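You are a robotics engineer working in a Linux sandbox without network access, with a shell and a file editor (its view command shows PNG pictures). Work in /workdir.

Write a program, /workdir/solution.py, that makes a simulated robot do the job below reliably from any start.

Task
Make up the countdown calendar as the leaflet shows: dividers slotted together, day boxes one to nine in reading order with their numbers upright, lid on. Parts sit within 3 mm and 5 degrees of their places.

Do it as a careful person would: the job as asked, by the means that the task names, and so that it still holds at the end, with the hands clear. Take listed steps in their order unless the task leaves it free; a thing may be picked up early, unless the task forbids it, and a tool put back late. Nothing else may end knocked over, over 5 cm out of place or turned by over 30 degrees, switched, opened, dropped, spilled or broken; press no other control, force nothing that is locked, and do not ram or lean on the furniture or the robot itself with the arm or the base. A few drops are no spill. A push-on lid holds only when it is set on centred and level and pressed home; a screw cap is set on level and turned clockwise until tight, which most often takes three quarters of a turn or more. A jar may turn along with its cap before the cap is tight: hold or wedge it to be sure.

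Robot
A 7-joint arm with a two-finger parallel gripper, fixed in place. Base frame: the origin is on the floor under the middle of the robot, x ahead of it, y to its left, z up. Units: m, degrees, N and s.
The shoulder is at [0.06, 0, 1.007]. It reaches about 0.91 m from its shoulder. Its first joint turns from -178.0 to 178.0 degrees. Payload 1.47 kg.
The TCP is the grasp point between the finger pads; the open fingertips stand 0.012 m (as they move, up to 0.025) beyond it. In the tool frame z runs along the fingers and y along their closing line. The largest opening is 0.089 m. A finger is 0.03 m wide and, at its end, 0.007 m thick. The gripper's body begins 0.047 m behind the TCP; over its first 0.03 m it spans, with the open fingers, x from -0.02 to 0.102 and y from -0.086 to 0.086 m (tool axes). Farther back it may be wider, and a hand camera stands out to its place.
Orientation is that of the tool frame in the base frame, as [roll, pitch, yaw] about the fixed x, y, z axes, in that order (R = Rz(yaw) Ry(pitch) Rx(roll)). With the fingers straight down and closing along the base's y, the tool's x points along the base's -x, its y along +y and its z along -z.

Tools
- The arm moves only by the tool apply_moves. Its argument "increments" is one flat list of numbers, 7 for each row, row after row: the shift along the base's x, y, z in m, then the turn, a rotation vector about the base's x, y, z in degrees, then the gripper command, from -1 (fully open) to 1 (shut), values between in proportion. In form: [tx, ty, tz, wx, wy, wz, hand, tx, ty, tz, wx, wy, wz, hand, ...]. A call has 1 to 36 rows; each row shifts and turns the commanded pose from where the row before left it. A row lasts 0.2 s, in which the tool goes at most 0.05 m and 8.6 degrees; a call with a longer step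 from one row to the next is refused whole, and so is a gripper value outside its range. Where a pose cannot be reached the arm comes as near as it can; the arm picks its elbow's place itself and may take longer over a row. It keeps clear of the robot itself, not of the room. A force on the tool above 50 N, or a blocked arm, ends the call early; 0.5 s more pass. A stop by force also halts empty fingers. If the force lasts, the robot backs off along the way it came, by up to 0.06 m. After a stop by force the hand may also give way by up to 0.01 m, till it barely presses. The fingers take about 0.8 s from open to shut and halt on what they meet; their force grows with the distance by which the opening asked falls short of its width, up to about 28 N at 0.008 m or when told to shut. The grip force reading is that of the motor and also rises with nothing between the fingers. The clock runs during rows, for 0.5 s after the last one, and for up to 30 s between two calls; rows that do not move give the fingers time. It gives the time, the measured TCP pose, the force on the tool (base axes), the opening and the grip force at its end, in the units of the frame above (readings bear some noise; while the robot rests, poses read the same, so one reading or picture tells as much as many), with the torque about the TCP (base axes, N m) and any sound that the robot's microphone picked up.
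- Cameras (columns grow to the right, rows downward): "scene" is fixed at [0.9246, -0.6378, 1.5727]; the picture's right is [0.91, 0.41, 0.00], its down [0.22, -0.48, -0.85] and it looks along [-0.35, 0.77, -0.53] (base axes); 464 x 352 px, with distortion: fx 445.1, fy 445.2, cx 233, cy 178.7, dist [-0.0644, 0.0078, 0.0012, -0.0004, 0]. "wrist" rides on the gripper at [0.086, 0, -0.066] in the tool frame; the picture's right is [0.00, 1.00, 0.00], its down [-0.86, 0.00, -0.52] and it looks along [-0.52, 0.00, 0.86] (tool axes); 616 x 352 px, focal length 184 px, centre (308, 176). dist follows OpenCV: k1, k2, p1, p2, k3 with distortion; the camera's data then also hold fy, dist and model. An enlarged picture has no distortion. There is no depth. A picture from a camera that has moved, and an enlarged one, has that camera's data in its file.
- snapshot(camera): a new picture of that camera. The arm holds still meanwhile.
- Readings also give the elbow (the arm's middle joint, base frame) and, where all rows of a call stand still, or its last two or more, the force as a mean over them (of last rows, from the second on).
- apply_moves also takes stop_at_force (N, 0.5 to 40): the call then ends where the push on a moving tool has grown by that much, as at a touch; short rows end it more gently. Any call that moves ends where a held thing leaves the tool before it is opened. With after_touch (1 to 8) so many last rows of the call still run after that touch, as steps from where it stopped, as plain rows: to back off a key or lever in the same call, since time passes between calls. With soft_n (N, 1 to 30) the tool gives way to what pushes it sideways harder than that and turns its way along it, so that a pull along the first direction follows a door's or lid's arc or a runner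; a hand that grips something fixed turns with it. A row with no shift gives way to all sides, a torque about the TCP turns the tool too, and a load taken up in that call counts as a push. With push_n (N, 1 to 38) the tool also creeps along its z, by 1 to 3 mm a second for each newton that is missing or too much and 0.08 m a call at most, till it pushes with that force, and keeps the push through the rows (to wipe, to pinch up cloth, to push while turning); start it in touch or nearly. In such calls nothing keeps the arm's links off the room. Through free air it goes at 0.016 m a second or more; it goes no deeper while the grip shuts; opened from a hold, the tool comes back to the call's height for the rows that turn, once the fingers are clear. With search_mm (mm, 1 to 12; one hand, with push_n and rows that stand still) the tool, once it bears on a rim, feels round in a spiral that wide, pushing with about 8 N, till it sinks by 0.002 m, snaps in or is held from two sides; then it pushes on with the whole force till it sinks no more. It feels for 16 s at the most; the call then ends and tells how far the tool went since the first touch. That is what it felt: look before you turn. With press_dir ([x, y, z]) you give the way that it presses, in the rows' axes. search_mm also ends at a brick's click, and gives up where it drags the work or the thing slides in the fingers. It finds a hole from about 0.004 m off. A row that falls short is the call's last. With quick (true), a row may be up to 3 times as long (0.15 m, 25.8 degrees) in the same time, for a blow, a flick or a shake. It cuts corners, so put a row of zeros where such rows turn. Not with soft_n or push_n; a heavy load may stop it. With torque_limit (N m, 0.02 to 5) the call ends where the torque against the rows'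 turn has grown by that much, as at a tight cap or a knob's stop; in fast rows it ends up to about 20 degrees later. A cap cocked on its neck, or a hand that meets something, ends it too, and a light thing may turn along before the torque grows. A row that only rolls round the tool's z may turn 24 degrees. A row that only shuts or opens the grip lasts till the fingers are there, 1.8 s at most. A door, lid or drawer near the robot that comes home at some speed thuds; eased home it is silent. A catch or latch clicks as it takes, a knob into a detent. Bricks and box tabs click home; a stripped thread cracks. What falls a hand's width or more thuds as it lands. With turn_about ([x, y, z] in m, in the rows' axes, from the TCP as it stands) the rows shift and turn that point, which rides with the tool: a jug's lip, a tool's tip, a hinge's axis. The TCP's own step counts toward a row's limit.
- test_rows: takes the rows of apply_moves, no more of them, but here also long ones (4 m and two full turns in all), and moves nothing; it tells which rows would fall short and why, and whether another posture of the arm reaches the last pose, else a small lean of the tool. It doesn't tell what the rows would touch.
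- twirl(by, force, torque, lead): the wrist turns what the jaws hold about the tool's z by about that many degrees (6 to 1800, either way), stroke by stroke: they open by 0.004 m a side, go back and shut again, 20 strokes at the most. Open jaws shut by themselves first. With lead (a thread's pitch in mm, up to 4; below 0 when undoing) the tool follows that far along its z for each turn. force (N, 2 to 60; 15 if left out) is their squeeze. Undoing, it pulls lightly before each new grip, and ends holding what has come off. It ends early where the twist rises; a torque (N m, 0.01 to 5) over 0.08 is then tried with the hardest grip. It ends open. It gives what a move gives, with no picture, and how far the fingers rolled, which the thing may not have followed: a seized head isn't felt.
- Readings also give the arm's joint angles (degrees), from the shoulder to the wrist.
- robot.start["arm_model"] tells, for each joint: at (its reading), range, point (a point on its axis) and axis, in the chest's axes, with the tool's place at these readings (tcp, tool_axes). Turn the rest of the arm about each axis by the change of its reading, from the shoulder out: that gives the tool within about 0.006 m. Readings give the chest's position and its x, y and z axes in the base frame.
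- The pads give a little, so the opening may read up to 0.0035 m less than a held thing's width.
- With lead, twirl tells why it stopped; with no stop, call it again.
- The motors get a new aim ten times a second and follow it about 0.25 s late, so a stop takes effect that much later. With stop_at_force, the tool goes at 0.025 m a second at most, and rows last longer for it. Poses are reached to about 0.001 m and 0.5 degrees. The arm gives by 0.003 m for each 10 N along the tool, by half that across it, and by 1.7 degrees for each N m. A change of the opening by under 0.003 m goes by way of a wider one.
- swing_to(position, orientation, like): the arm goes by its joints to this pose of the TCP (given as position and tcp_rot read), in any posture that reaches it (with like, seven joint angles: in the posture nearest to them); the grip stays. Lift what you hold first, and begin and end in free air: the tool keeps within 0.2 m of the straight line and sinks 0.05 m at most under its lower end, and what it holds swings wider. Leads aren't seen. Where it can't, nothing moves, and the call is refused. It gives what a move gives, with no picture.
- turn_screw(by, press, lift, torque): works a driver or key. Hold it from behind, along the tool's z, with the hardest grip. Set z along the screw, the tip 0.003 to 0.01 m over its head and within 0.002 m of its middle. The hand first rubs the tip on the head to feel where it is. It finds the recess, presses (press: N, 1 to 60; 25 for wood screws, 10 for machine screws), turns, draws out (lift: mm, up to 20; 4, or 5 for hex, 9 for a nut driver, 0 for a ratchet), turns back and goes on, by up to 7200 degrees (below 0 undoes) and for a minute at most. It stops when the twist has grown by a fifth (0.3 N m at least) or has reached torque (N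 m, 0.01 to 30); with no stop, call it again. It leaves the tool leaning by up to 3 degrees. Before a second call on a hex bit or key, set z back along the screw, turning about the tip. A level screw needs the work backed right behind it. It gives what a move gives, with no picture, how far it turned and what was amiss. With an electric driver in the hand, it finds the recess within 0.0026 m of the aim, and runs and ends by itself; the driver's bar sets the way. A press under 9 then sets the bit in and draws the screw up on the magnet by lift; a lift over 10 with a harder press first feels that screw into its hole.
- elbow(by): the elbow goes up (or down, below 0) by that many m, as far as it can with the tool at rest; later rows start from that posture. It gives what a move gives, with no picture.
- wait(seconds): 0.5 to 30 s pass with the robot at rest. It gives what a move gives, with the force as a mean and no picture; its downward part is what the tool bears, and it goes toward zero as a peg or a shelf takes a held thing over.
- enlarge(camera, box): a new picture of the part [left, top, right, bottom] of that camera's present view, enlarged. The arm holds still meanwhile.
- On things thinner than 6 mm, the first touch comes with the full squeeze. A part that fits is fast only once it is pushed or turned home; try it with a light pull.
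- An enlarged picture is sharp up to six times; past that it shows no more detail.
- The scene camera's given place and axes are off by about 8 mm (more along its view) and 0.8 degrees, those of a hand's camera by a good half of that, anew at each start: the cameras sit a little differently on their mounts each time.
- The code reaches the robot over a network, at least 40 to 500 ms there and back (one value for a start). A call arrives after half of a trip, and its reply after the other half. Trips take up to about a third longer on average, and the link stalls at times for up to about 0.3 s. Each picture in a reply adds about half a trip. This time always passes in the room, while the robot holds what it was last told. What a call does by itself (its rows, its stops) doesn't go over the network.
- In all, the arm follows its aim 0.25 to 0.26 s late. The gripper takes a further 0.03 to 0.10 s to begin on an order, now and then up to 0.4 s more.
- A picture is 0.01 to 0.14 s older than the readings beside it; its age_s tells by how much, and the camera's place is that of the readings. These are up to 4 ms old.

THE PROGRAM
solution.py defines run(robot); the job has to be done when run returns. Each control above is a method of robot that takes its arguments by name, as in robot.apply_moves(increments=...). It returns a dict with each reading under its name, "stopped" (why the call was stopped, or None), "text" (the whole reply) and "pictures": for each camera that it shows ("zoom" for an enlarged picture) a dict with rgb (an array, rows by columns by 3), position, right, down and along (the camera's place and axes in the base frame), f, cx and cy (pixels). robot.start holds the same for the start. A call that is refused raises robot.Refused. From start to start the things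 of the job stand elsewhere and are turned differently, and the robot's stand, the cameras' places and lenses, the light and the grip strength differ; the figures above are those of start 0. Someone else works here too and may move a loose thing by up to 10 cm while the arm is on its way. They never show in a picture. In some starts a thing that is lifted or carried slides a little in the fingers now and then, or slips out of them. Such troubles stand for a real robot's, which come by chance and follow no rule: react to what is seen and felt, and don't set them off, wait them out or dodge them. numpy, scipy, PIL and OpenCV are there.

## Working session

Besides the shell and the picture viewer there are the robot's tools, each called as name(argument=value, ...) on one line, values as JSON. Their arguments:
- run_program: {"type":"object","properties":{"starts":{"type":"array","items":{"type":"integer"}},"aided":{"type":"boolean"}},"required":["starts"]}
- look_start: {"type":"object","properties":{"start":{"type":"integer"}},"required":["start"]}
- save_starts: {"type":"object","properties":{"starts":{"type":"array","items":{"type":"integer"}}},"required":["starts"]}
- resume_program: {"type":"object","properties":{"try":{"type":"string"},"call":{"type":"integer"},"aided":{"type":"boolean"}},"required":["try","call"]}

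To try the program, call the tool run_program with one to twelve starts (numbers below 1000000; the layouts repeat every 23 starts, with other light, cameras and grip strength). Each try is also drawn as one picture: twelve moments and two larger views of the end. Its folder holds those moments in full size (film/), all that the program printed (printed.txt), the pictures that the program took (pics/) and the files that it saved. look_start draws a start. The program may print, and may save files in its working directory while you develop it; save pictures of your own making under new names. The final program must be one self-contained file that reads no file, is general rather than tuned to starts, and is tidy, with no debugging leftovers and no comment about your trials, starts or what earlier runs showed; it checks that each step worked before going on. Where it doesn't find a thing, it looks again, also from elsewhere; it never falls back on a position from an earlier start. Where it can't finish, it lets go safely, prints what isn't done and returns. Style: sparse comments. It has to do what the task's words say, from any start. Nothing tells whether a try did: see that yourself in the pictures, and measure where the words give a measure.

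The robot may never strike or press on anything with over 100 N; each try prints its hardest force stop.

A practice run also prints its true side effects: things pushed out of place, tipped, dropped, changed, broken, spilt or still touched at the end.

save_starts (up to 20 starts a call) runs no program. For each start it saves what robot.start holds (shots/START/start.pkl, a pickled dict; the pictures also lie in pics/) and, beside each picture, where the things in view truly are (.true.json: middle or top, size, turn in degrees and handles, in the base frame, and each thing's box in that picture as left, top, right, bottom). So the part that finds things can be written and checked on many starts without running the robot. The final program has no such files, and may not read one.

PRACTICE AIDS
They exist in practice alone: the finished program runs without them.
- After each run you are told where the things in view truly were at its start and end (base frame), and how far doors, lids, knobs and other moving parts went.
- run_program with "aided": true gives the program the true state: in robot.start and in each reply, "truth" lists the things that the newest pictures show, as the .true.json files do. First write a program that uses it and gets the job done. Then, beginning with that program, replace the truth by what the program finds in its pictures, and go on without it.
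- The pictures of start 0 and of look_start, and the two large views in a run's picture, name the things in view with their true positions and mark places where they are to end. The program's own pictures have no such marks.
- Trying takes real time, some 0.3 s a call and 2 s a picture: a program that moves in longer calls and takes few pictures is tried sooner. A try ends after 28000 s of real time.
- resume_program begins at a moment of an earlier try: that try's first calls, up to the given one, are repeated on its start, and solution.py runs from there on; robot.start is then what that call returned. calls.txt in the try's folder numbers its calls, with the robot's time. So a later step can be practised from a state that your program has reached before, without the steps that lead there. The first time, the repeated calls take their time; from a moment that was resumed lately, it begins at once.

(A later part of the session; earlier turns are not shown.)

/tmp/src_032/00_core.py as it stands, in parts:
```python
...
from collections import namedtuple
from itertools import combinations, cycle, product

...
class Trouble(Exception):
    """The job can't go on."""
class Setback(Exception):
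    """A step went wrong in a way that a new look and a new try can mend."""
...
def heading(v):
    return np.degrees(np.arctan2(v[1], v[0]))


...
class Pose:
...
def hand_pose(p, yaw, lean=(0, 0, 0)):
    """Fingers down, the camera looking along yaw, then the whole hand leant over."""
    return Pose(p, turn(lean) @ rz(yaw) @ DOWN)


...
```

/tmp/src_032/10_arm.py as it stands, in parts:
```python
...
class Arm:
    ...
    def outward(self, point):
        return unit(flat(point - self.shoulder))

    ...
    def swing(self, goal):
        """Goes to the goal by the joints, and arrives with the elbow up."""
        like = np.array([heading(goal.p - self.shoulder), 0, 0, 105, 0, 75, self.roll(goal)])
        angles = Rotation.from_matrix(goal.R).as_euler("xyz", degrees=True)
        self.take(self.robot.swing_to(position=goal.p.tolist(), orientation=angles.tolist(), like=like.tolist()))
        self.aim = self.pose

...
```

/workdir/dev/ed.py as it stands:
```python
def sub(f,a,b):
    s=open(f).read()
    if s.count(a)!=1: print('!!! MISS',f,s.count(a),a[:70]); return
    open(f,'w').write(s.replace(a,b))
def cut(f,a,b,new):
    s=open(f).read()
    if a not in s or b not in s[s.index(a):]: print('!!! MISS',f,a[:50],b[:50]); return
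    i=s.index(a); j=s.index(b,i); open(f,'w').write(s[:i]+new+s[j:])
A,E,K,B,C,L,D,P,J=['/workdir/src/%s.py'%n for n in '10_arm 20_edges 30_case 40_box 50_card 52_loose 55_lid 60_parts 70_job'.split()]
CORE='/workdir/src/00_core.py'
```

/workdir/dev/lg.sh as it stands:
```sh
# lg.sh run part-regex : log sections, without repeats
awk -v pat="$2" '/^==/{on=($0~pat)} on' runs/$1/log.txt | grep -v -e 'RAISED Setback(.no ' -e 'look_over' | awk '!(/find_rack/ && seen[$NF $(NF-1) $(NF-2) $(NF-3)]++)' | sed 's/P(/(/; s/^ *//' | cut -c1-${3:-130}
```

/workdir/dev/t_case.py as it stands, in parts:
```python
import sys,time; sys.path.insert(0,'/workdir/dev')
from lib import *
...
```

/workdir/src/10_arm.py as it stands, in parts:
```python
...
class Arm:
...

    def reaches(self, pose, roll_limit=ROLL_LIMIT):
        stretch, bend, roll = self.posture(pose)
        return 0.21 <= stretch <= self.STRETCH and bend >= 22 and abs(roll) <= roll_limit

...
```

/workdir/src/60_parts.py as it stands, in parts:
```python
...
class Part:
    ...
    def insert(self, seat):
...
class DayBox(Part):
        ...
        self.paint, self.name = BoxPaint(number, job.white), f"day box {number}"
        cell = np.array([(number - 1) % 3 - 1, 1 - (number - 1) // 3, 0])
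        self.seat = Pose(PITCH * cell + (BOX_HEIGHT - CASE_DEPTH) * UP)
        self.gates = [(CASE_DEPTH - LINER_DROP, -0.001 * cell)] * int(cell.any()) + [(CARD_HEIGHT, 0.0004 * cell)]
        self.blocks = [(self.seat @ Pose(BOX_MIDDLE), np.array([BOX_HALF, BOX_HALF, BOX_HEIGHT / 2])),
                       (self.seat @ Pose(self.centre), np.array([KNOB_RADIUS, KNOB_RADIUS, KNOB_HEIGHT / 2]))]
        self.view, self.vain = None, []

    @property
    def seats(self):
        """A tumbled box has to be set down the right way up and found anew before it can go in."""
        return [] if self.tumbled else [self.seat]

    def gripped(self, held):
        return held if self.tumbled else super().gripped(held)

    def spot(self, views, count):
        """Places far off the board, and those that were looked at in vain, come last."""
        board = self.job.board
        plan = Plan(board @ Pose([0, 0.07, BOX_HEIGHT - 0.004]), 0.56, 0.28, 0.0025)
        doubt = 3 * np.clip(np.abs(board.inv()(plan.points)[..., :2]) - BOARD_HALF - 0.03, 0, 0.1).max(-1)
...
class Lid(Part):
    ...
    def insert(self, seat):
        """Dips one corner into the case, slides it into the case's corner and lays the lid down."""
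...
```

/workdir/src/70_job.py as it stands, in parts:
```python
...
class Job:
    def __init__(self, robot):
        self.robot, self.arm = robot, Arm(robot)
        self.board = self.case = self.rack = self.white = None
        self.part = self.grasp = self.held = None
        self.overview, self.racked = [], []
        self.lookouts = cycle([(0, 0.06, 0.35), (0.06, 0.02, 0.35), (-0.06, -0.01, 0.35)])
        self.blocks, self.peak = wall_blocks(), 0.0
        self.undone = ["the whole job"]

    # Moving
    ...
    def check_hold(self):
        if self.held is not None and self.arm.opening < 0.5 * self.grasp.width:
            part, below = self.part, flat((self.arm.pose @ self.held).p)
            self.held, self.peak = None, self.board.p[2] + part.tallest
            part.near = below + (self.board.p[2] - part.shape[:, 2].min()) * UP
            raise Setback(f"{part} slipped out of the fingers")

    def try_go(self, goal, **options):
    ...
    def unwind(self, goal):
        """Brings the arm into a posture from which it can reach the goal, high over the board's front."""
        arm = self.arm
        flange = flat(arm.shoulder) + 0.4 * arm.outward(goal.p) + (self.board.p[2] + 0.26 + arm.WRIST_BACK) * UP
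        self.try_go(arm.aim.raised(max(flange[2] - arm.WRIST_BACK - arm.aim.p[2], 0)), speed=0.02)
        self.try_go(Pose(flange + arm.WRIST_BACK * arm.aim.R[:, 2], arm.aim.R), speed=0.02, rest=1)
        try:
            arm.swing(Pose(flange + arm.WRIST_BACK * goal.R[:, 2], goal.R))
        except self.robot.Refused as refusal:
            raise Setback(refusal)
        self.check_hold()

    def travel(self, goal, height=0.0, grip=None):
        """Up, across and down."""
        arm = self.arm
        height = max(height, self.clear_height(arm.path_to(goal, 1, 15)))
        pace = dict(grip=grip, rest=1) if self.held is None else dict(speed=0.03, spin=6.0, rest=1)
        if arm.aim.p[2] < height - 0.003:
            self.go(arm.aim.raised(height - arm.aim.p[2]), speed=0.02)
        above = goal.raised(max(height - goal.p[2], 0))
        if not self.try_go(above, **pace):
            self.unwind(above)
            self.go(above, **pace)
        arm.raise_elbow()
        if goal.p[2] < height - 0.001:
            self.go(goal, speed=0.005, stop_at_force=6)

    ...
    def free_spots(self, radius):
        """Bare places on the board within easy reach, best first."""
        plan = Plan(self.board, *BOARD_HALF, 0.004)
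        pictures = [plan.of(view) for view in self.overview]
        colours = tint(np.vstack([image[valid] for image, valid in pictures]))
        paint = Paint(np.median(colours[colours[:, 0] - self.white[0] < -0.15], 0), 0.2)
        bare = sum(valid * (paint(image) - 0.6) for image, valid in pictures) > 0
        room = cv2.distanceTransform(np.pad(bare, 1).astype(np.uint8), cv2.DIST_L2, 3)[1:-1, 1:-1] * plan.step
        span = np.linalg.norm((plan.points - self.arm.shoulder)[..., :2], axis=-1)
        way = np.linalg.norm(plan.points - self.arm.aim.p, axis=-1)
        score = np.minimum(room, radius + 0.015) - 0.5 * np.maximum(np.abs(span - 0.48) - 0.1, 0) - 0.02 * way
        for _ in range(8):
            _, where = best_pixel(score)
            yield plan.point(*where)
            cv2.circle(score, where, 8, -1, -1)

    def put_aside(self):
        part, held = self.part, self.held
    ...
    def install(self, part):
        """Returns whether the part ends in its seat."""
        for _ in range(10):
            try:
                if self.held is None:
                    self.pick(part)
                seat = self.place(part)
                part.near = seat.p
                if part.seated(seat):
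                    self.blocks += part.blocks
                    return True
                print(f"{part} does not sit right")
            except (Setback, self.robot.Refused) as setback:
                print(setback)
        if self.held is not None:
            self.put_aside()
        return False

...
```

```bash
cd /workdir && cat > /tmp/e.py <<'EOF'
import sys; sys.path.insert(0,'/workdir/dev')
from ed import *
cut(J,"        try:\n            arm.swing(","    def travel(",'''        for R in (goal.R, hand_pose(flange, heading(arm.outward(goal.p)) - 180).R):
            with suppress(self.robot.Refused):
                arm.swing(Pose(flange + arm.WRIST_BACK * R[:, 2], R))
                return self.check_hold()
        raise Setback("the arm found no way into a better posture")

''')
sub(CORE,"from itertools","from contextlib import suppress\nfrom itertools")
sub(J,"        if not self.try_go(above, **pace):\n","        if not self.try_go(above, **pace) or arm.wrist_flipped:\n")
sub(A,"    def reaches(self, pose,",'''    @property
    def wrist_flipped(self):
        return self.reading["joint angles"][5] < 0

    def reaches(self, pose,''')
sub(J,'''        for _ in range(10):
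            try:
                if self.held is None:''','''        for _ in range(8):
            self.tries_left -= 1
            if self.tries_left < 0:
                raise Trouble("too many steps have gone wrong")
            try:
                if self.held is None:''')
sub(J,'''        self.undone = ["the whole job"]
''','''        self.undone, self.tries_left = ["the whole job"], 40
''')
EOF
python /tmp/e.py; python dev/unused.py
for s in 56 57 58 59 60 61 62 63 64 66 67; do echo "$s caught $(grep -c CAUGHT runs/032_start$s/log.txt) short $(grep -c 'short' runs/032_start$s/log.txt) unwound $(grep -c UNWOUND runs/032_start$s/log.txt) raised $(grep -c RAISED runs/032_start$s/log.txt) $(tail -1 runs/032_start$s/log.txt)"; done; sh dev/lg.sh 032_start57 'grey|box 4' 150 | head -90
```

```text
never read: ['_', 'run']
undefined: set()
attrs never set: []
56 caught 4 short 0 unwound 0 raised 4 END calls 746 views 108 cpu 117
57 caught 14 short 0 unwound 0 raised 1 END calls 838 views 104 cpu 106
58 caught 0 short 0 unwound 0 raised 0 END calls 591 views 76 cpu 77.9
59 caught 0 short 0 unwound 0 raised 0 END calls 570 views 73 cpu 74.6
60 caught 3 short 0 unwound 0 raised 0 END calls 590 views 74 cpu 79.2
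61 caught 0 short 0 unwound 0 raised 0 END calls 575 views 73 cpu 75.1
62 caught 1 short 0 unwound 0 raised 0 END calls 566 views 75 cpu 77.2
63 caught 1 short 0 unwound 0 raised 0 END calls 560 views 75 cpu 78.3
64 caught 0 short 0 unwound 0 raised 0 END calls 599 views 73 cpu 76.4
66 caught 1 short 0 unwound 0 raised 1 END calls 616 views 79 cpu 82.2
67 caught 0 short 0 unwound 0 raised 0 END calls 593 views 79 cpu 84.6
== a grey divider call 99 view 19 t 183
find_rack True g-g-
locate (229.5 558.5 787.9 y-44.5 t0.0) ERR [-0.5 -0.5 -0.1] yaw -0.5 tilt 0.0/0 sup 0.83 V19
choose_grasp 0 (0.0 0.0 5.5 y0.0 t0.0) 2
confirm (229.9 558.7 787.9 y-44.5 t0.0) ERR [-0.1 -0.3 -0.1] yaw -0.5 tilt 0.0/0 sup 0.98 0.98 V20
pick (-0.2 0.0 6.1 y-0.0 t0.0) open 1.9
lower bears: part (-24.5 -0.4 -17.0 y89.6 t0.3) F [-0.3 -0.8 2.5]
thread in off seat (-0.4 -0.5 3.0 y-0.4 t0.3)
lies_flush True -2.1
seated True ERR [34.4 -6.5 0.1] yaw -89.8 tilt 0.0/0 sup 0.92 V21
== a grey divider call 139 view 22 t 247
find_rack True --g-
locate (285.6 615.6 787.9 y-44.5 t0.0) ERR [-0.4 -0.4 -0.1] yaw 0.5 tilt 0.0/0 sup 0.92 V22
choose_grasp 0 (0.0 0.0 5.5 y0.0 t0.0) 2
confirm (286.1 615.9 787.9 y-44.6 t0.0) ERR [0.1 -0.1 -0.1] yaw 0.4 tilt 0.0/0 sup 1.00 0.99 V23
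pick (-0.0 -0.0 5.9 y-0.0 t0.2) open 1.8
lower bears: part (25.5 0.0 -4.9 y89.9 t0.1) F [0.4 -0.3 2.4]
thread CAUGHT off seat (0.0 -0.5 15.1 y-0.1 t0.1)
caught_side [1.0 0.0 0.0]
lower bears: part (25.2 1.3 -4.9 y90.3 t0.2) F [0.1 -0.3 2.3]
thread CAUGHT off seat (1.3 -0.2 15.1 y0.3 t0.2)
caught_side [1.0 0.0 0.0]
lower bears: part (24.2 0.7 -4.7 y90.0 t0.1) F [-0.8 -0.2 2.6]
thread CAUGHT off seat (0.7 0.8 15.3 y0.0 t0.1)
caught_side [-1.0 0.0 0.0]
lower bears: part (25.3 -0.0 31.4 y89.8 t0.1) F [-2.6 -2.2 2.5]
thread CAUGHT off seat (-0.0 -0.3 51.4 y-0.2 t0.1)
caught_side [-1.0 0.0 0.0]
lower bears: part (25.6 -0.3 -4.8 y89.8 t0.0) F [0.2 -0.1 2.3]
thread CAUGHT off seat (-0.3 -0.6 15.2 y-0.2 t0.0)
caught_side [-1.0 0.0 0.0]
lower bears: part (24.9 1.1 -4.9 y89.9 t0.0) F [-0.4 -0.5 2.7]
thread CAUGHT off seat (1.1 0.1 15.1 y-0.1 t0.0)
caught_side [-1.0 0.0 0.0]
lower bears: part (24.6 -0.8 -5.0 y90.0 t0.1) F [-0.5 -0.3 2.5]
thread CAUGHT off seat (-0.8 0.4 15.0 y0.0 t0.1)
caught_side [-1.0 0.0 0.0]
lower bears: part (25.0 -0.5 -5.0 y89.7 t0.1) F [-0.5 -0.5 2.6]
thread CAUGHT off seat (-0.5 0.0 15.0 y-0.3 t0.1)
caught_side [-1.0 0.0 0.0]
lower bears: part (25.0 0.6 -5.0 y90.2 t0.1) F [-0.3 -0.4 2.3]
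thread CAUGHT off seat (0.6 -0.0 15.0 y0.2 t0.1)
caught_side [-1.0 0.0 0.0]
lower bears: part (203.7 -91.6 -6.8 y-170.7 t0.2) F [0.3 -0.3 2.2]
put_aside done (203.8 -91.5 -6.8 y-170.7 t0.3) slant 0 j7 -52.8 model -66
measure  moved None sup 0.51 V30
measure ERR [0.1 -0.2 0.7] yaw -0.3 tilt 0.9/0 moved [0.3 -0.1 -0.3] sup 0.79 V36
locate (289.9 611.7 788.7 y-44.3 t0.9) ERR [0.1 -0.2 0.7] yaw -0.3 tilt 0.9/0 sup 0.79 V36 cpu14
choose_grasp 0 (0.0 0.0 10.5 y0.0 t0.0) 2 tumbled slant 1 roll -66
confirm (289.9 611.7 788.7 y-44.3 t0.9) ERR [0.1 -0.2 0.7] yaw -0.3 tilt 0.9/0 sup 0.48 0.79 V36
pick (0.3 0.0 11.0 y-0.0 t0.5) open 1.9 cpu15
lower bears: part (25.1 -1.2 34.0 y89.9 t0.2) F [-0.2 -0.1 2.1]
thread CAUGHT off seat (-1.2 -0.1 54.0 y-0.1 t0.2)
caught_side [-1.0 0.0 0.0]
lower bears: part (24.5 -0.3 34.1 y89.9 t0.3) F [0.1 0.5 1.6]
thread CAUGHT off seat (-0.3 0.5 54.1 y-0.1 t0.3)
caught_side [-1.0 0.0 0.0]
lower bears: part (25.6 -0.2 34.1 y89.9 t0.5) F [-0.2 -0.0 1.9]
thread CAUGHT off seat (-0.2 -0.6 54.1 y-0.1 t0.5)
caught_side [-1.0 0.0 0.0]
lower bears: part (24.9 -0.2 33.2 y89.9 t0.2) F [-0.3 -0.4 2.5]
thread CAUGHT off seat (-0.2 0.1 53.2 y-0.1 t0.2)
caught_side [-1.0 0.0 0.0]
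lower bears: part (24.8 -1.3 33.4 y89.9 t0.2) F [-0.5 0.5 1.8]
thread CAUGHT off seat (-1.3 0.2 53.4 y-0.1 t0.2)
caught_side [-1.0 0.0 0.0]
lower bears: part (24.9 0.1 -19.3 y89.8 t0.4) F [0.3 -0.0 2.0]
thread in off seat (0.1 0.1 0.7 y-0.2 t0.4)
lies_flush True -2.2
seated True ERR [-29.5 9.3 0.2] yaw 89.8 tilt 0.0/0 sup 0.66 V38
== day box 4 call 536 view 63 t 875
locate (502.2 333.0 780.9 y37.1 t0.5) ERR [0.1 -0.0 1.1] yaw 0.1 tilt 0.5/0 sup 0.92 V63
choose_grasp 0 (0.0 2.0 27.3 y180.0 t0.0) 12.8
confirm None  sup 0.00 0.46 V64
pick RAISED Setback('day box 4 is no longer where it was seen') 
locate (450.9 272.8 781.2 y36.3 t0.4) ERR [-0.1 -0.1 1.4] yaw 0.3 tilt 0.4/0 sup 0.86 V68
choose_grasp 0 (0.0 2.0 27.3 y180.0 t0.0) 12.8
confirm (451.2 273.1 780.4 y36.4 t0.2) ERR [0.2 0.1 0.6] yaw 0.4 tilt 0.2/0 sup 0.91 0.84 V69
pick (-0.1 2.0 27.9 y179.9 t0.1) open 12.7
in_hand change [-0.2 0.1 0.2] [0.1 1.0 -0.1] ERR [-0.0 0.2 -0.3] yaw 0.3 tilt 1.0/0 sup 0.90 0.88 V71
lower bears: part (-51.3 -0.3 -21.9 y0.3 t0.1) F [-0.2 -0.7 2.7]
thread in off seat (-1.3 -0.3 0.1 y0.3 t0.1)
seated True ERR [-1.2 1.0 0.1] yaw -0.5 tilt 0.0/0 sup 0.89 V72
```

```bash
cd /workdir && python dev/unused.py && awk 'length>120{print FILENAME":"FNR": "length}' src/*.py; diff <(cat /tmp/src_032/*.py) <(cat src/*.py); cat src/*.py > solution.py; python -c "import ast;ast.parse(open('solution.py').read())"; wc -l solution.py; grep -n "open(\|pickle\|truth" solution.py
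```

```text
never read: ['_', 'run']
undefined: set()
attrs never set: []
2a3
> from contextlib import suppress
245a247,250
>     @property
>     def wrist_flipped(self):
>         return self.reading["joint angles"][5] < 0
> 
556a562
> CASE_TOP = corners(0.1, 0.1, 0, 0)
625c631,643
<     return fit_pose(lambda pose, reach: [rim_marks(view, pose, reach)], case, (0.003, 0.002, 0.0012, 0.001), prior)
---
>     """The support is that of the worse pair of opposite walls, since one pair alone leaves the case free to slide."""
>     case, _ = fit_pose(lambda pose, reach: [rim_marks(view, pose, reach)], case, (0.003, 0.002, 0.0012, 0.001), prior)
>     marks = rim_marks(view, case, 0.001)
>     worth = marks.weight / (1 + (marks.errors(case) / 0.5) ** 2)
>     sides = np.abs(marks.points[:, 0]) > np.abs(marks.points[:, 1])
>     return case, min(worth[pair].sum() / max(pair.sum(), 30) for pair in (sides, ~sides))
> 
> 
> def follow_case(view, case):
>     """The case where it was last seen or where it has slid to, and the support that it has."""
>     starts = [case] + [spot_case(view, case, spread, range(-9, 10, 3), [0])[1] for spread in (0.025, 0.12)]
>     fits = [fit_case(view, start) for start in starts]
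>     return max(fits, key=lambda fit: fit[1] - 2 * np.linalg.norm(fit[0].p - case.p))
1383c1401
<                 return None if arm.pose.p[2] < goal.p[2] + 0.011 else push
---
>                 return None if arm.pose.p[2] < goal.p[2] + 0.022 else push
1441c1459
<             job.check_case()
---
>             job.check_case(job.look_at(job.case(CASE_TOP), 0.24))
1817c1835
<         self.undone = ["the whole job"]
---
>         self.undone, self.tries_left = ["the whole job"], 40
1855,1859c1873,1877
<         try:
<             arm.swing(Pose(flange + arm.WRIST_BACK * goal.R[:, 2], goal.R))
<         except self.robot.Refused as refusal:
<             raise Setback(refusal)
<         self.check_hold()
---
>         for R in (goal.R, hand_pose(flange, heading(arm.outward(goal.p)) - 180).R):
>             with suppress(self.robot.Refused):
>                 arm.swing(Pose(flange + arm.WRIST_BACK * R[:, 2], R))
>                 return self.check_hold()
>         raise Setback("the arm found no way into a better posture")
1869c1887
<         if not self.try_go(above, **pace):
---
>         if not self.try_go(above, **pace) or arm.wrist_flipped:
1944c1962
<             views.append(arm.look(case(corners(0.1, 0.1, 0, 0))))
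---
>             views.append(arm.look(case(CASE_TOP)))
1975c1993
<         view = self.look_at(case(corners(0.1, 0.1, 0, 0)), 0.24)
---
>         view = self.look_at(case(CASE_TOP), 0.24)
1978,1979c1996,1997
<         case, support = fit_case(view, spot_case(view, case, 0.02, (-3, -1, 1, 3), [0])[1])
<         if support < 0.4:
---
>         case, support = follow_case(view, case)
>         if support < 0.35:
1984,1987c2002,2005
<     def check_case(self):
<         view = self.look_at(self.case(corners(0.1, 0.1, 0, 0)), 0.24)
<         case, support = fit_case(view, self.case) if view else (None, 0)
<         if support < 0.4:
---
>     def check_case(self, view):
>         """Follows small shifts of the case, and returns False if it had to be found anew."""
>         case, support = follow_case(view, self.case) if view else (None, 0)
>         if support < 0.35 or np.linalg.norm(case.p - self.case.p) > 0.03:
1989,1990c2007,2009
<         else:
<             self.case = case
---
>             return False
>         self.case = case
>         return True
2130,2132c2149
<             case, support = fit_case(arm.look(), self.case)
<             if support < 0.4:
<                 self.find_case()
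---
>             if not self.check_case(arm.look()):
2134d2150
<             self.case = case
2243c2259,2262
<         for _ in range(10):
---
>         for _ in range(8):
>             self.tries_left -= 1
>             if self.tries_left < 0:
>                 raise Trouble("too many steps have gone wrong")
2321 solution.py
```

```bash
cd /workdir && cat src/*.py > /tmp/check.py && cmp /tmp/check.py solution.py && wc -l solution.py && python -c "import ast;ast.parse(open('solution.py').read())" && ls runs | tail -5
```

```text
2321 solution.py
032_start64
032_start65
032_start66
032_start67
033_start19
```

```bash
cd /workdir && cat src/70_job.py
```

```text
RELEASE = 0.0045


def distance_to(blocks, points):
    """The least distance from these points to any of the blocks; negative inside one."""
    least = np.inf
    for pose, half in blocks:
        q = np.abs((points - pose.p) @ pose.R) - half
        least = min(least, (np.linalg.norm(np.maximum(q, 0), axis=1) + np.minimum(q.max(1), 0)).min())
    return least


def wall_blocks():
    thick, high = (RIM_OUT - RIM_IN) / 2, CASE_HEIGHT / 2
    wall = Pose([0, RIM_IN + thick, -high]), np.array([RIM_OUT, thick, high])
    liner = Pose([0, (RIM_IN + LINER_IN) / 2, -high - LINER_DROP]), np.array([RIM_IN, 0.002, high])
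    return [(Pose(R=rz(a)) @ pose, half) for pose, half in (wall, liner) for a in (0, 90, 180, 270)]


class Job:
    def __init__(self, robot):
        self.robot, self.arm = robot, Arm(robot)
        self.board = self.case = self.rack = self.white = None
        self.part = self.grasp = self.held = None
        self.overview, self.racked = [], []
        self.lookouts = cycle([(0, 0.06, 0.35), (0.06, 0.02, 0.35), (-0.06, -0.01, 0.35)])
        self.blocks, self.peak = wall_blocks(), 0.0
        self.undone, self.tries_left = ["the whole job"], 40

    # Moving

    def clear_height(self, tools):
        """How high the TCP has to be for the hand and its load to pass over everything, turned as in these poses."""
        points = HAND if self.held is None else np.vstack([HAND, self.held(self.part.shape)])
        sag = max(-(points @ tool.R[2]).min() for tool in tools)
        return max(self.board.p[2] + CASE_HEIGHT, self.peak) + 0.019 + max(sag, 0.026)

    def check_hold(self):
        if self.held is not None and self.arm.opening < 0.5 * self.grasp.width:
            part, below = self.part, flat((self.arm.pose @ self.held).p)
            self.held, self.peak = None, self.board.p[2] + part.tallest
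            part.near = below + (self.board.p[2] - part.shape[:, 2].min()) * UP
            raise Setback(f"{part} slipped out of the fingers")

    def try_go(self, goal, **options):
        arm = self.arm
        for tries_left in (2, 1, 0):
            arrived = arm.move(goal, **options)
            if arrived or "left the tool" not in arm.stopped or not tries_left:
                break
            arm.move(rest=3)
            self.check_hold()
        self.check_hold()
        return arrived

    def go(self, goal, **options):
        if not self.try_go(goal, **options):
            raise Setback(f"a move was stopped: {self.arm.stopped}")

    def unwind(self, goal):
        """Brings the arm into a posture from which it can reach the goal, high over the board's front."""
        arm = self.arm
        flange = flat(arm.shoulder) + 0.4 * arm.outward(goal.p) + (self.board.p[2] + 0.26 + arm.WRIST_BACK) * UP
        self.try_go(arm.aim.raised(max(flange[2] - arm.WRIST_BACK - arm.aim.p[2], 0)), speed=0.02)
        self.try_go(Pose(flange + arm.WRIST_BACK * arm.aim.R[:, 2], arm.aim.R), speed=0.02, rest=1)
        for R in (goal.R, hand_pose(flange, heading(arm.outward(goal.p)) - 180).R):
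            with suppress(self.robot.Refused):
                arm.swing(Pose(flange + arm.WRIST_BACK * R[:, 2], R))
                return self.check_hold()
        raise Setback("the arm found no way into a better posture")

    def travel(self, goal, height=0.0, grip=None):
        """Up, across and down."""
        arm = self.arm
        height = max(height, self.clear_height(arm.path_to(goal, 1, 15)))
        pace = dict(grip=grip, rest=1) if self.held is None else dict(speed=0.03, spin=6.0, rest=1)
        if arm.aim.p[2] < height - 0.003:
            self.go(arm.aim.raised(height - arm.aim.p[2]), speed=0.02)
        above = goal.raised(max(height - goal.p[2], 0))
        if not self.try_go(above, **pace) or arm.wrist_flipped:
            self.unwind(above)
            self.go(above, **pace)
        arm.raise_elbow()
        if goal.p[2] < height - 0.001:
            self.go(goal, speed=0.005, stop_at_force=6)

    def look_at(self, points, distance, side=np.zeros(3), slants=(12, 24)):
        """A picture of these points from above and a little to one side, or None if the arm can't get there."""
        ways = [turn(angle * rz(a)[:, 0])[:, 2] for angle in slants for a in range(0, 360, 45)]
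        eyes = [(0.5 * slant(way) + 200 * extra - 200 * way @ side, points.mean(0) + (distance + extra) * way)
                for way in ways for extra in (0, 0.06, 0.12)]
        pose = self.arm.viewpoint(points, eyes, self.clear_height)
        if pose is None:
            return None
        self.travel(pose, grip=SHUT)
        return self.arm.look(points)

    def look_round(self, points, distance, side, apart, slants=(12, 24)):
        """Pictures from this side and from this many degrees to its left and right; none unless there are two."""
        views = [self.look_at(points, distance, rz(a) @ side, slants) for a in (-apart, 0, apart)]
        views = [view for view in views if view is not None]
        return views if len(views) > 1 else []

    # Finding the work

    def find_board(self):
        arm, start = self.arm, self.robot.start["pictures"]
        views = [View(start["scene"]), arm.view(start["wrist"])]
        level = arm.shoulder[2] - 0.26
        self.board, share = find_board(views, level, arm.shoulder)
        for swing in (-40, 0, 40, 80):
            if share > 0.25:
                return
            eye = flat(arm.shoulder) + 0.4 * rz(swing)[:, 0] + (level + 0.36) * UP
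            arm.move(hand_pose(eye, swing - 180, -20 * rz(swing)[:, 1]), rest=1)
            views.append(arm.look())
            self.board, share = find_board(views, level, arm.shoulder)
        if share < 0.15:
            raise Trouble("the project board was not found")

    def look_over(self):
        """Three pictures along the board, each time from somewhere else."""
        arm, board = self.arm, self.board
        R = hand_pose(board.p, board.yaw - 90, 25 * board.R[:, 0]).R
        middle = next(self.lookouts)
        way = board.R[:, 0] * (1 if board.inv()(arm.aim.p)[0] < middle[0] else -1)
        self.overview = []
        for eye in board(middle) + np.outer([-0.28, 0, 0.28], way):
            self.travel(arm.nearest_reached(Pose(eye - R @ arm.mount.p, R)), grip=SHUT)
            self.overview.append(arm.look())
        return self.overview

    def rough_case(self, heights):
        near, angles = self.board.raised(CASE_HEIGHT), range(0, 90, 3)
        score, case = spot_case(self.overview[1], near, 0.17, angles, heights)
        for view in self.overview[::2]:
            if score < 0.09:
                below = Pose(flat(view.cam.p) + near.p[2] * UP, near.R)
                score, case = max((score, case), spot_case(view, below, 0.17, angles, heights), key=lambda f: f[0])
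        if score < 0.06:
            raise Setback("the case was not found")
        return case

    def calibrate(self):
        """Learns where the hand camera truly sits by looking at the case's rim with the hand turned many ways."""
        arm = self.arm
        self.board, _ = find_board(self.look_over(), self.board.p[2], arm.shoulder)
        case = self.rough_case(np.arange(-0.04, 0.041, 0.01))
        views = []
        for roll, height, lean, ahead in ((0, 0.16, 0, 0.04), (60, 0.14, -18, -0.03), (140, 0.10, 0, 0.02),
                                          (60, 0.09, 0, 0.02), (-60, 0.14, -18, -0.03), (-140, 0.10, 0, 0.02)):
            frame = rz(heading(arm.outward(case.p)) - 180 - roll)
            pose = hand_pose(case.p + frame @ [ahead, 0, height], heading(frame[:, 0]), lean * frame[:, 1])
            self.travel(arm.nearest_reached(pose))
            views.append(arm.look(case(CASE_TOP)))
        mount, case, error = calibrate(views + self.overview, arm.mount, case)
        if error > 0.4:
            raise Setback("the pictures of the case do not agree")
        arm.mount, self.case, self.white = mount, case, rim_white(views, case)
        self.board, _ = find_board(self.overview, case.p[2] - CASE_HEIGHT, arm.shoulder)

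    def find_label(self):
        """Turns the case's frame so that the label is at its front."""
        arm = self.arm
        walls = [self.case @ Pose(R=rz(a)) for a in (0, 90, 180, 270)]
        shares = []
        for wall in sorted(walls, key=lambda wall: -wall.R[:, 1] @ arm.outward(wall.p)):
            points = wall(corners(RIM_OUT, 0, -CASE_HEIGHT, 0) + [0, -RIM_OUT, 0])
            eyes = [(200 * abs(x) + 100 * z, wall([x, -RIM_OUT - y, z]))
                    for x in (0, -0.06, 0.06) for y, z in ((0.10, 0.16), (0.07, 0.18), (0.10, 0.24))]
            pose = arm.viewpoint(points, eyes, self.clear_height)
            if pose is not None:
                self.travel(pose)
                shares.append((label_share(arm.look(points), wall, self.white), wall))
                if shares[-1][0] > 0.55:
                    break
        share, wall = max(shares, key=lambda s: s[0], default=(0, None))
        if share < 0.3:
            raise Setback("the case's label was not found")
        self.case = wall

    def find_case(self):
        """Finds the case anew after it has been moved."""
        self.look_over()
        case = self.rough_case([0])
        view = self.look_at(case(CASE_TOP), 0.24)
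        if view is None:
            raise Setback("the case is out of reach")
        case, support = follow_case(view, case)
        if support < 0.35:
            raise Setback("the case was not found")
        self.case = case
        self.find_label()

    def check_case(self, view):
        """Follows small shifts of the case, and returns False if it had to be found anew."""
        case, support = follow_case(view, self.case) if view else (None, 0)
        if support < 0.35 or np.linalg.norm(case.p - self.case.p) > 0.03:
            self.find_case()
            return False
        self.case = case
        return True

    def find_rack(self, expected):
        """Finds the rack by the dividers in it, and notes the kind in each slot. Returns whether it was found."""
        rack = self.rack
        for _ in range(4):
            if rack is None:
                _, rack = max((spot_rack(view, self.board, self.white, self.case) for view in self.overview),
                              key=lambda f: f[0])
            view = self.look_at(rack(corners(0.09, 0.085, 0, 0)), 0.22)
            if view is not None:
                _, near = spot_rack(view, self.board, self.white, self.case)
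                rack, kinds, worth = fit_rack(view, near, self.white, expected)
                if worth > 0.5 and view.inside(view.project(rack(corners(0.082, 0.062, 0, 0)))).all():
                    self.rack, self.racked = rack, kinds
                    return True
                if worth > 0.5:
                    continue
            rack = None
            self.look_over()
        return False

    def clutter(self, views, points):
        """Blocks for the board, the case's floor, the rack, and the boxes that the views show beside these points."""
        blocks = [(self.board.raised(-0.013), np.array([*BOARD_HALF, 0.01])),
                  (self.case.raised(-CASE_DEPTH - 0.013), np.array([RIM_IN, RIM_IN, 0.01]))]
        blocks += rack_blocks(self.rack, self.racked) if self.rack else []
        plan = Plan(Pose(flat(points.mean(0)) + (self.board.p[2] + BOX_HEIGHT - 0.004) * UP), 0.18, 0.18, 0.0025)
        for number in BOX_TINTS:
            (score, point), = spot_box(views, BoxPaint(number, self.white), plan, 1)
            if score > 0.3 and np.linalg.norm((points - point)[:, :2], axis=1).min() > 0.033:
                blocks.append((Pose(point - 0.008 * UP), np.array([0.028, 0.028, 0.02])))
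        return blocks

    # Planning

    def clearance(self, tool, opening):
        points = tool(hand_points(opening))
        body = tool(HAND[HAND[:, 2] < -0.04])
        table, knobs = self.board.p[2] - BOARD_THICK, self.board.p[2] + BOX_HEIGHT + KNOB_HEIGHT
        walls = distance_to(self.blocks, self.case.inv()(points))
        return min(walls, points[:, 2].min() - table, body[:, 2].min() - knobs)

    def trespass(self, tool):
        """How far the hand reaches past the board's ends, or into the room behind it where the leaflet leans."""
        x, y, z = self.board.inv()(tool(HAND)).T
        behind = (y - BOARD_HALF[1] - 0.05 - 0.5 * z)[np.abs(x) < 0.35]
        return max(behind.max(initial=0), np.abs(x).max() - BOARD_HALF[0] - 0.19)

    def can_work(self, tool, opening):
        return self.arm.reaches(tool) and self.arm.reaches(tool.raised(0.07)) and self.clearance(tool, opening) > 0.0015

    def can_grasp(self, part, tool, width):
        return slant(-tool.R[:, 2]) < part.steepest and self.can_work(tool, width + part.room + 0.002)

    def seat_for(self, part, held, margin=0.0):
        """A seat that the part can be put into as it is held, or None."""
        tools = [(seat, self.case @ seat @ held.inv()) for seat in part.seats]
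        tools.sort(key=lambda t: abs(self.arm.roll(t[1])))
        return next((seat for seat, tool in tools if self.can_work(tool, part.width + RELEASE + margin)), None)

    def parking_tool(self, poses, held, opening):
        """The easiest pose of the hand that brings what it holds to one of these poses, or None."""
        tools = [pose @ held.inv() for pose in poses]
        tools = sorted((tool for tool in tools if tool.R[2, 2] < 0), key=lambda tool: abs(self.arm.roll(tool)))
        return next((tool for tool in tools if self.can_work(tool, opening) and self.trespass(tool) < 0.01), None)

    def choose_grasp(self, part, pose):
        def first_cost(grasp):
            tool = pose @ grasp.tool
            tried = sum(np.all(np.abs(step(tool, failed)) < [0.01] * 3 + [20] * 3) for failed in part.failed)
            return grasp.cost + 0.03 * abs(self.arm.roll(tool)) + 120 * tried

        best = (np.inf, None)
        grasps = (grasp for grasp in part.grasps() if slant(-pose.R @ grasp.tool.R[:, 2]) < part.steepest)
        for cost, grasp in sorted(((first_cost(grasp), grasp) for grasp in grasps), key=lambda option: option[0]):
            if cost >= best[0]:
                break
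            tool = pose @ grasp.tool
            if self.can_grasp(part, tool, grasp.width):
                overlap = max(0.002 - distance_to(part.clutter, tool(hand_points(grasp.width + part.room))), 0)
                cost += 1500 * self.trespass(tool) + 40 * (overlap > 0) + 5000 * overlap
                if cost < best[0]:
                    best = min(best, (cost + part.onward_cost(grasp), grasp), key=lambda option: option[0])
        return best[1]

    # Handling

    def pick(self, part):
        arm = self.arm
        pose = part.locate()
        part.near, part.parked = pose.p, None
        grasp = self.choose_grasp(part, pose)
        if grasp is None or part.tumbled and len(part.failed) > 2:
            part.failed.clear()
            self.nudge(pose(part.shape))
            raise Setback(f"the fingers could not get round {part}")
        vantage = part.vantage(pose, grasp.tool)
        self.travel(vantage, grip=grip_for(grasp.width + part.room))
        arm.settle(vantage, 0.0015)
        pose = part.confirm(pose)
        if pose is None:
            raise Setback(f"{part} is no longer where it was seen")
        goal = pose @ grasp.tool
        back, lift = part.ways(pose, goal)
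        above = goal.moved(0.55 * part.standoff * back)
        part.failed.append(goal)
        self.go(above, speed=0.005, stop_at_force=4)
        arm.settle(above)
        if arm.move(goal, speed=0.002, stop_at_force=3):
            arm.settle(goal, 0.001)
        elif not arm.is_at(goal, 0.003, 3):
            raise Setback(f"the fingers met something on their way to {part}")
        if grasp.feel:
            arm.move(arm.aim @ Pose(grasp.feel * UP), speed=0.0008, stop_at_force=3)
        arm.set_grip(SHUT)
        if abs(arm.opening - grasp.width) > min(0.003, 0.6 * grasp.width):
            self.let_go()
            raise Setback(f"the grasp of {part} failed")
        part.failed.clear()
        self.part, self.grasp, self.held, self.peak = part, grasp, part.gripped(arm.pose.inv() @ pose), 0.0
        self.go(arm.aim.moved(0.02 * lift), speed=0.004, stop_at_force=12)

    def let_go(self, room=RELEASE):
        self.held = None
        self.arm.move(grip=grip_for(self.arm.opening + room), rest=2)
        self.try_go(self.arm.aim.raised(0.012), speed=0.004)
        self.try_go(self.arm.aim.raised(0.035), speed=0.02, rest=1)

    def sight(self, part):
        """Hovers over the part's seat and measures the case and the part in the hand. Returns the seat."""
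        arm = self.arm
        for _ in range(4):
            seat = self.seat_for(part, self.held)
            if seat is None:
                return None
            hover = (self.case @ seat @ self.held.inv()).raised(part.hover - seat.p[2] - part.shape[:, 2].min())
            if not arm.is_at(hover.raised(arm.pose.p[2] - hover.p[2]), 0.01, 8):
                self.travel(hover, hover.p[2])
            self.go(hover, speed=0.01, rest=1)
            if not self.check_case(arm.look()):
                continue
            held = part.in_hand(self.held)
            self.go(None, rest=1)
            if held is None:
                return None
            self.held = held
            if self.seat_for(part, held) is seat:
                return seat
        return None

    def lower(self, goal, speed, force):
        """Lowers the held part to the goal. Returns the force on it if it comes to bear on something, or None."""
        arm = self.arm
        for _ in range(5):
            if self.try_go(goal, speed=speed, stop_at_force=force):
                return None
            if arm.stopped == arm.FELL_SHORT:
                raise Setback(arm.stopped)
            arm.move(arm.aim.raised(-0.0008), rest=5)
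            self.check_hold()
            push = np.array(arm.reading["mean force"])
            if push[2] > 1.0 + 0.4 * np.linalg.norm(push[:2]):
                return push
            goal = goal.moved(0.00015 * flat(push))
        return None

    def fingertips_over(self, top):
        """Brings the shut fingertips over the origin of a level frame. Returns the pose in which they touch it."""
        def cost(tool):
            cramped = self.clearance(tool, 0) < 0.0015
            return 20 * slant(-tool.R[:, 2]) + abs(arm.roll(tool) - arm.present_roll) + 1000 * cramped

        arm = self.arm
        tools = [top @ knob_pinch(np.zeros(3), yaw, lean, 0) for lean in range(0, 33, 8) for yaw in (0, 90, 180, 270)]
        tools = [tool for tool in tools if arm.reaches(tool) and arm.reaches(tool.raised(0.07))]
        if not tools:
            raise Setback("a part is out of reach")
        tool = min(tools, key=cost)
        self.travel(tool.raised(0.03), grip=SHUT)
        return tool

    def lies_flush(self, top, force):
        """Presses on the origin of a level frame, and tells whether the fingertips come to rest there."""
        tool = self.fingertips_over(top)
        if self.lower(tool.raised(0.008), 0.004, force) is None:
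            self.lower(tool.raised(-0.004 - 0.0003 * force), 0.0008, force)
        height = self.arm.pose.p[2] - tool.p[2]
        self.go(self.arm.aim.raised(0.02), speed=0.005)
        return -0.0035 < height < 0.001

    def nudge(self, body):
        """Draws a part with these corners a little way toward more room, with the fingertips on its top."""
        middle, top = body.mean(0), body[:, 2].max()
        beside = np.abs(self.case.inv()(middle)[:2]).max() - RIM_OUT
        way = np.sign(beside) * (middle - self.case.p) if beside < 0.06 else self.board.p - middle
        tool = self.fingertips_over(Pose(flat(middle) + top * UP, self.case.R))
        if self.lower(tool.raised(middle[2] - top - 0.005), 0.0015, 2) is not None:
            self.try_go(self.arm.aim.moved(0.02 * unit(flat(way))), speed=0.002, push_n=4, press_dir=[0, 0, -1])
        self.go(self.arm.aim.raised(0.02), speed=0.005)

    def place(self, part):
        """Puts the held part into its seat and returns that seat's pose."""
        for _ in range(3):
            seat = self.sight(part)
            if seat is None:
                break
            if part.insert(seat):
                self.let_go()
                return self.case @ seat
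        self.put_aside()
        raise Setback(f"{part} has to be grasped anew")

    def free_spots(self, radius):
        """Bare places on the board within easy reach, best first."""
        plan = Plan(self.board, *BOARD_HALF, 0.004)
        pictures = [plan.of(view) for view in self.overview]
        colours = tint(np.vstack([image[valid] for image, valid in pictures]))
        paint = Paint(np.median(colours[colours[:, 0] - self.white[0] < -0.15], 0), 0.2)
        bare = sum(valid * (paint(image) - 0.6) for image, valid in pictures) > 0
        room = cv2.distanceTransform(np.pad(bare, 1).astype(np.uint8), cv2.DIST_L2, 3)[1:-1, 1:-1] * plan.step
        span = np.linalg.norm((plan.points - self.arm.shoulder)[..., :2], axis=-1)
        way = np.linalg.norm(plan.points - self.arm.aim.p, axis=-1)
        score = np.minimum(room, radius + 0.015) - 0.5 * np.maximum(np.abs(span - 0.48) - 0.1, 0) - 0.02 * way
        for _ in range(8):
            _, where = best_pixel(score)
            yield plan.point(*where)
            cv2.circle(score, where, 8, -1, -1)

    def put_aside(self):
        part, held = self.part, self.held
        for poses in part.parking_places():
            tool = self.parking_tool(poses, held, self.grasp.width + part.room)
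            if tool is None:
                continue
            self.travel(tool.raised(0.06))
            if self.lower(tool.raised(0.024), 0.005, 4) is None:
                self.arm.settle(tool.raised(0.024))
                self.lower(tool.raised(-0.012), 0.0015, 3)
                self.go(self.arm.aim.raised(0.0007), rest=1)
                part.parked = self.arm.pose @ held
                body = part.parked(part.shape)
                part.near = flat(body.mean(0)) + (self.board.p[2] - part.shape[:, 2].min()) * UP
                self.peak = body[:, 2].max()
                self.let_go(part.room)
                return
        raise Trouble(f"there is no room to set {part} down")

    def install(self, part):
        """Returns whether the part ends in its seat."""
        for _ in range(8):
            self.tries_left -= 1
            if self.tries_left < 0:
                raise Trouble("too many steps have gone wrong")
            try:
                if self.held is None:
                    self.pick(part)
                seat = self.place(part)
                part.near = seat.p
                if part.seated(seat):
                    self.blocks += part.blocks
                    return True
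                print(f"{part} does not sit right")
            except (Setback, self.robot.Refused) as setback:
                print(setback)
        if self.held is not None:
            self.put_aside()
        return False

    def prepare(self):
        self.find_board()
        self.arm.trespass = self.trespass
        for stage in (self.calibrate, self.find_label):
            for tries_left in (2, 1, 0):
                try:
                    stage()
                    break
                except Setback as setback:
                    if not tries_left:
                        raise Trouble(setback)

    def make_up(self):
        """Goes stage by stage. A part that won't go in is tried once more at the end of its stage."""
        stages = [[Divider(self, kind, side) for side in (1, -1)] for kind in ("brown", "grey")]
        stages += [[DayBox(self, number) for number in range(1, 10)], [Lid(self)]]
        self.undone = sum(stages, [])
        for parts in stages:
            for part in 2 * parts:
                if part in self.undone and self.install(part):
                    self.undone.remove(part)
            if any(part in self.undone for part in parts):
                return

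    def withdraw(self):
        """Sets down whatever is still held, and lifts the hand clear."""
        arm = self.arm
        if self.held is not None:
            self.held = None
            arm.move(arm.aim.raised(self.board.p[2] - arm.aim.p[2]), speed=0.003, stop_at_force=3)
            self.let_go()
        if self.board is not None:
            arm.move(arm.aim.raised(max(self.board.p[2] + 0.24 - arm.aim.p[2], 0)), speed=0.02, rest=1)


def run(robot):
    job = Job(robot)
    try:
        job.prepare()
        job.make_up()
    except Exception as error:
        print(f"{type(error).__name__}: {error}")
    job.withdraw()
    print(f"Not done: {', '.join(map(str, job.undone))}." if job.undone else "The calendar is made up.")
```

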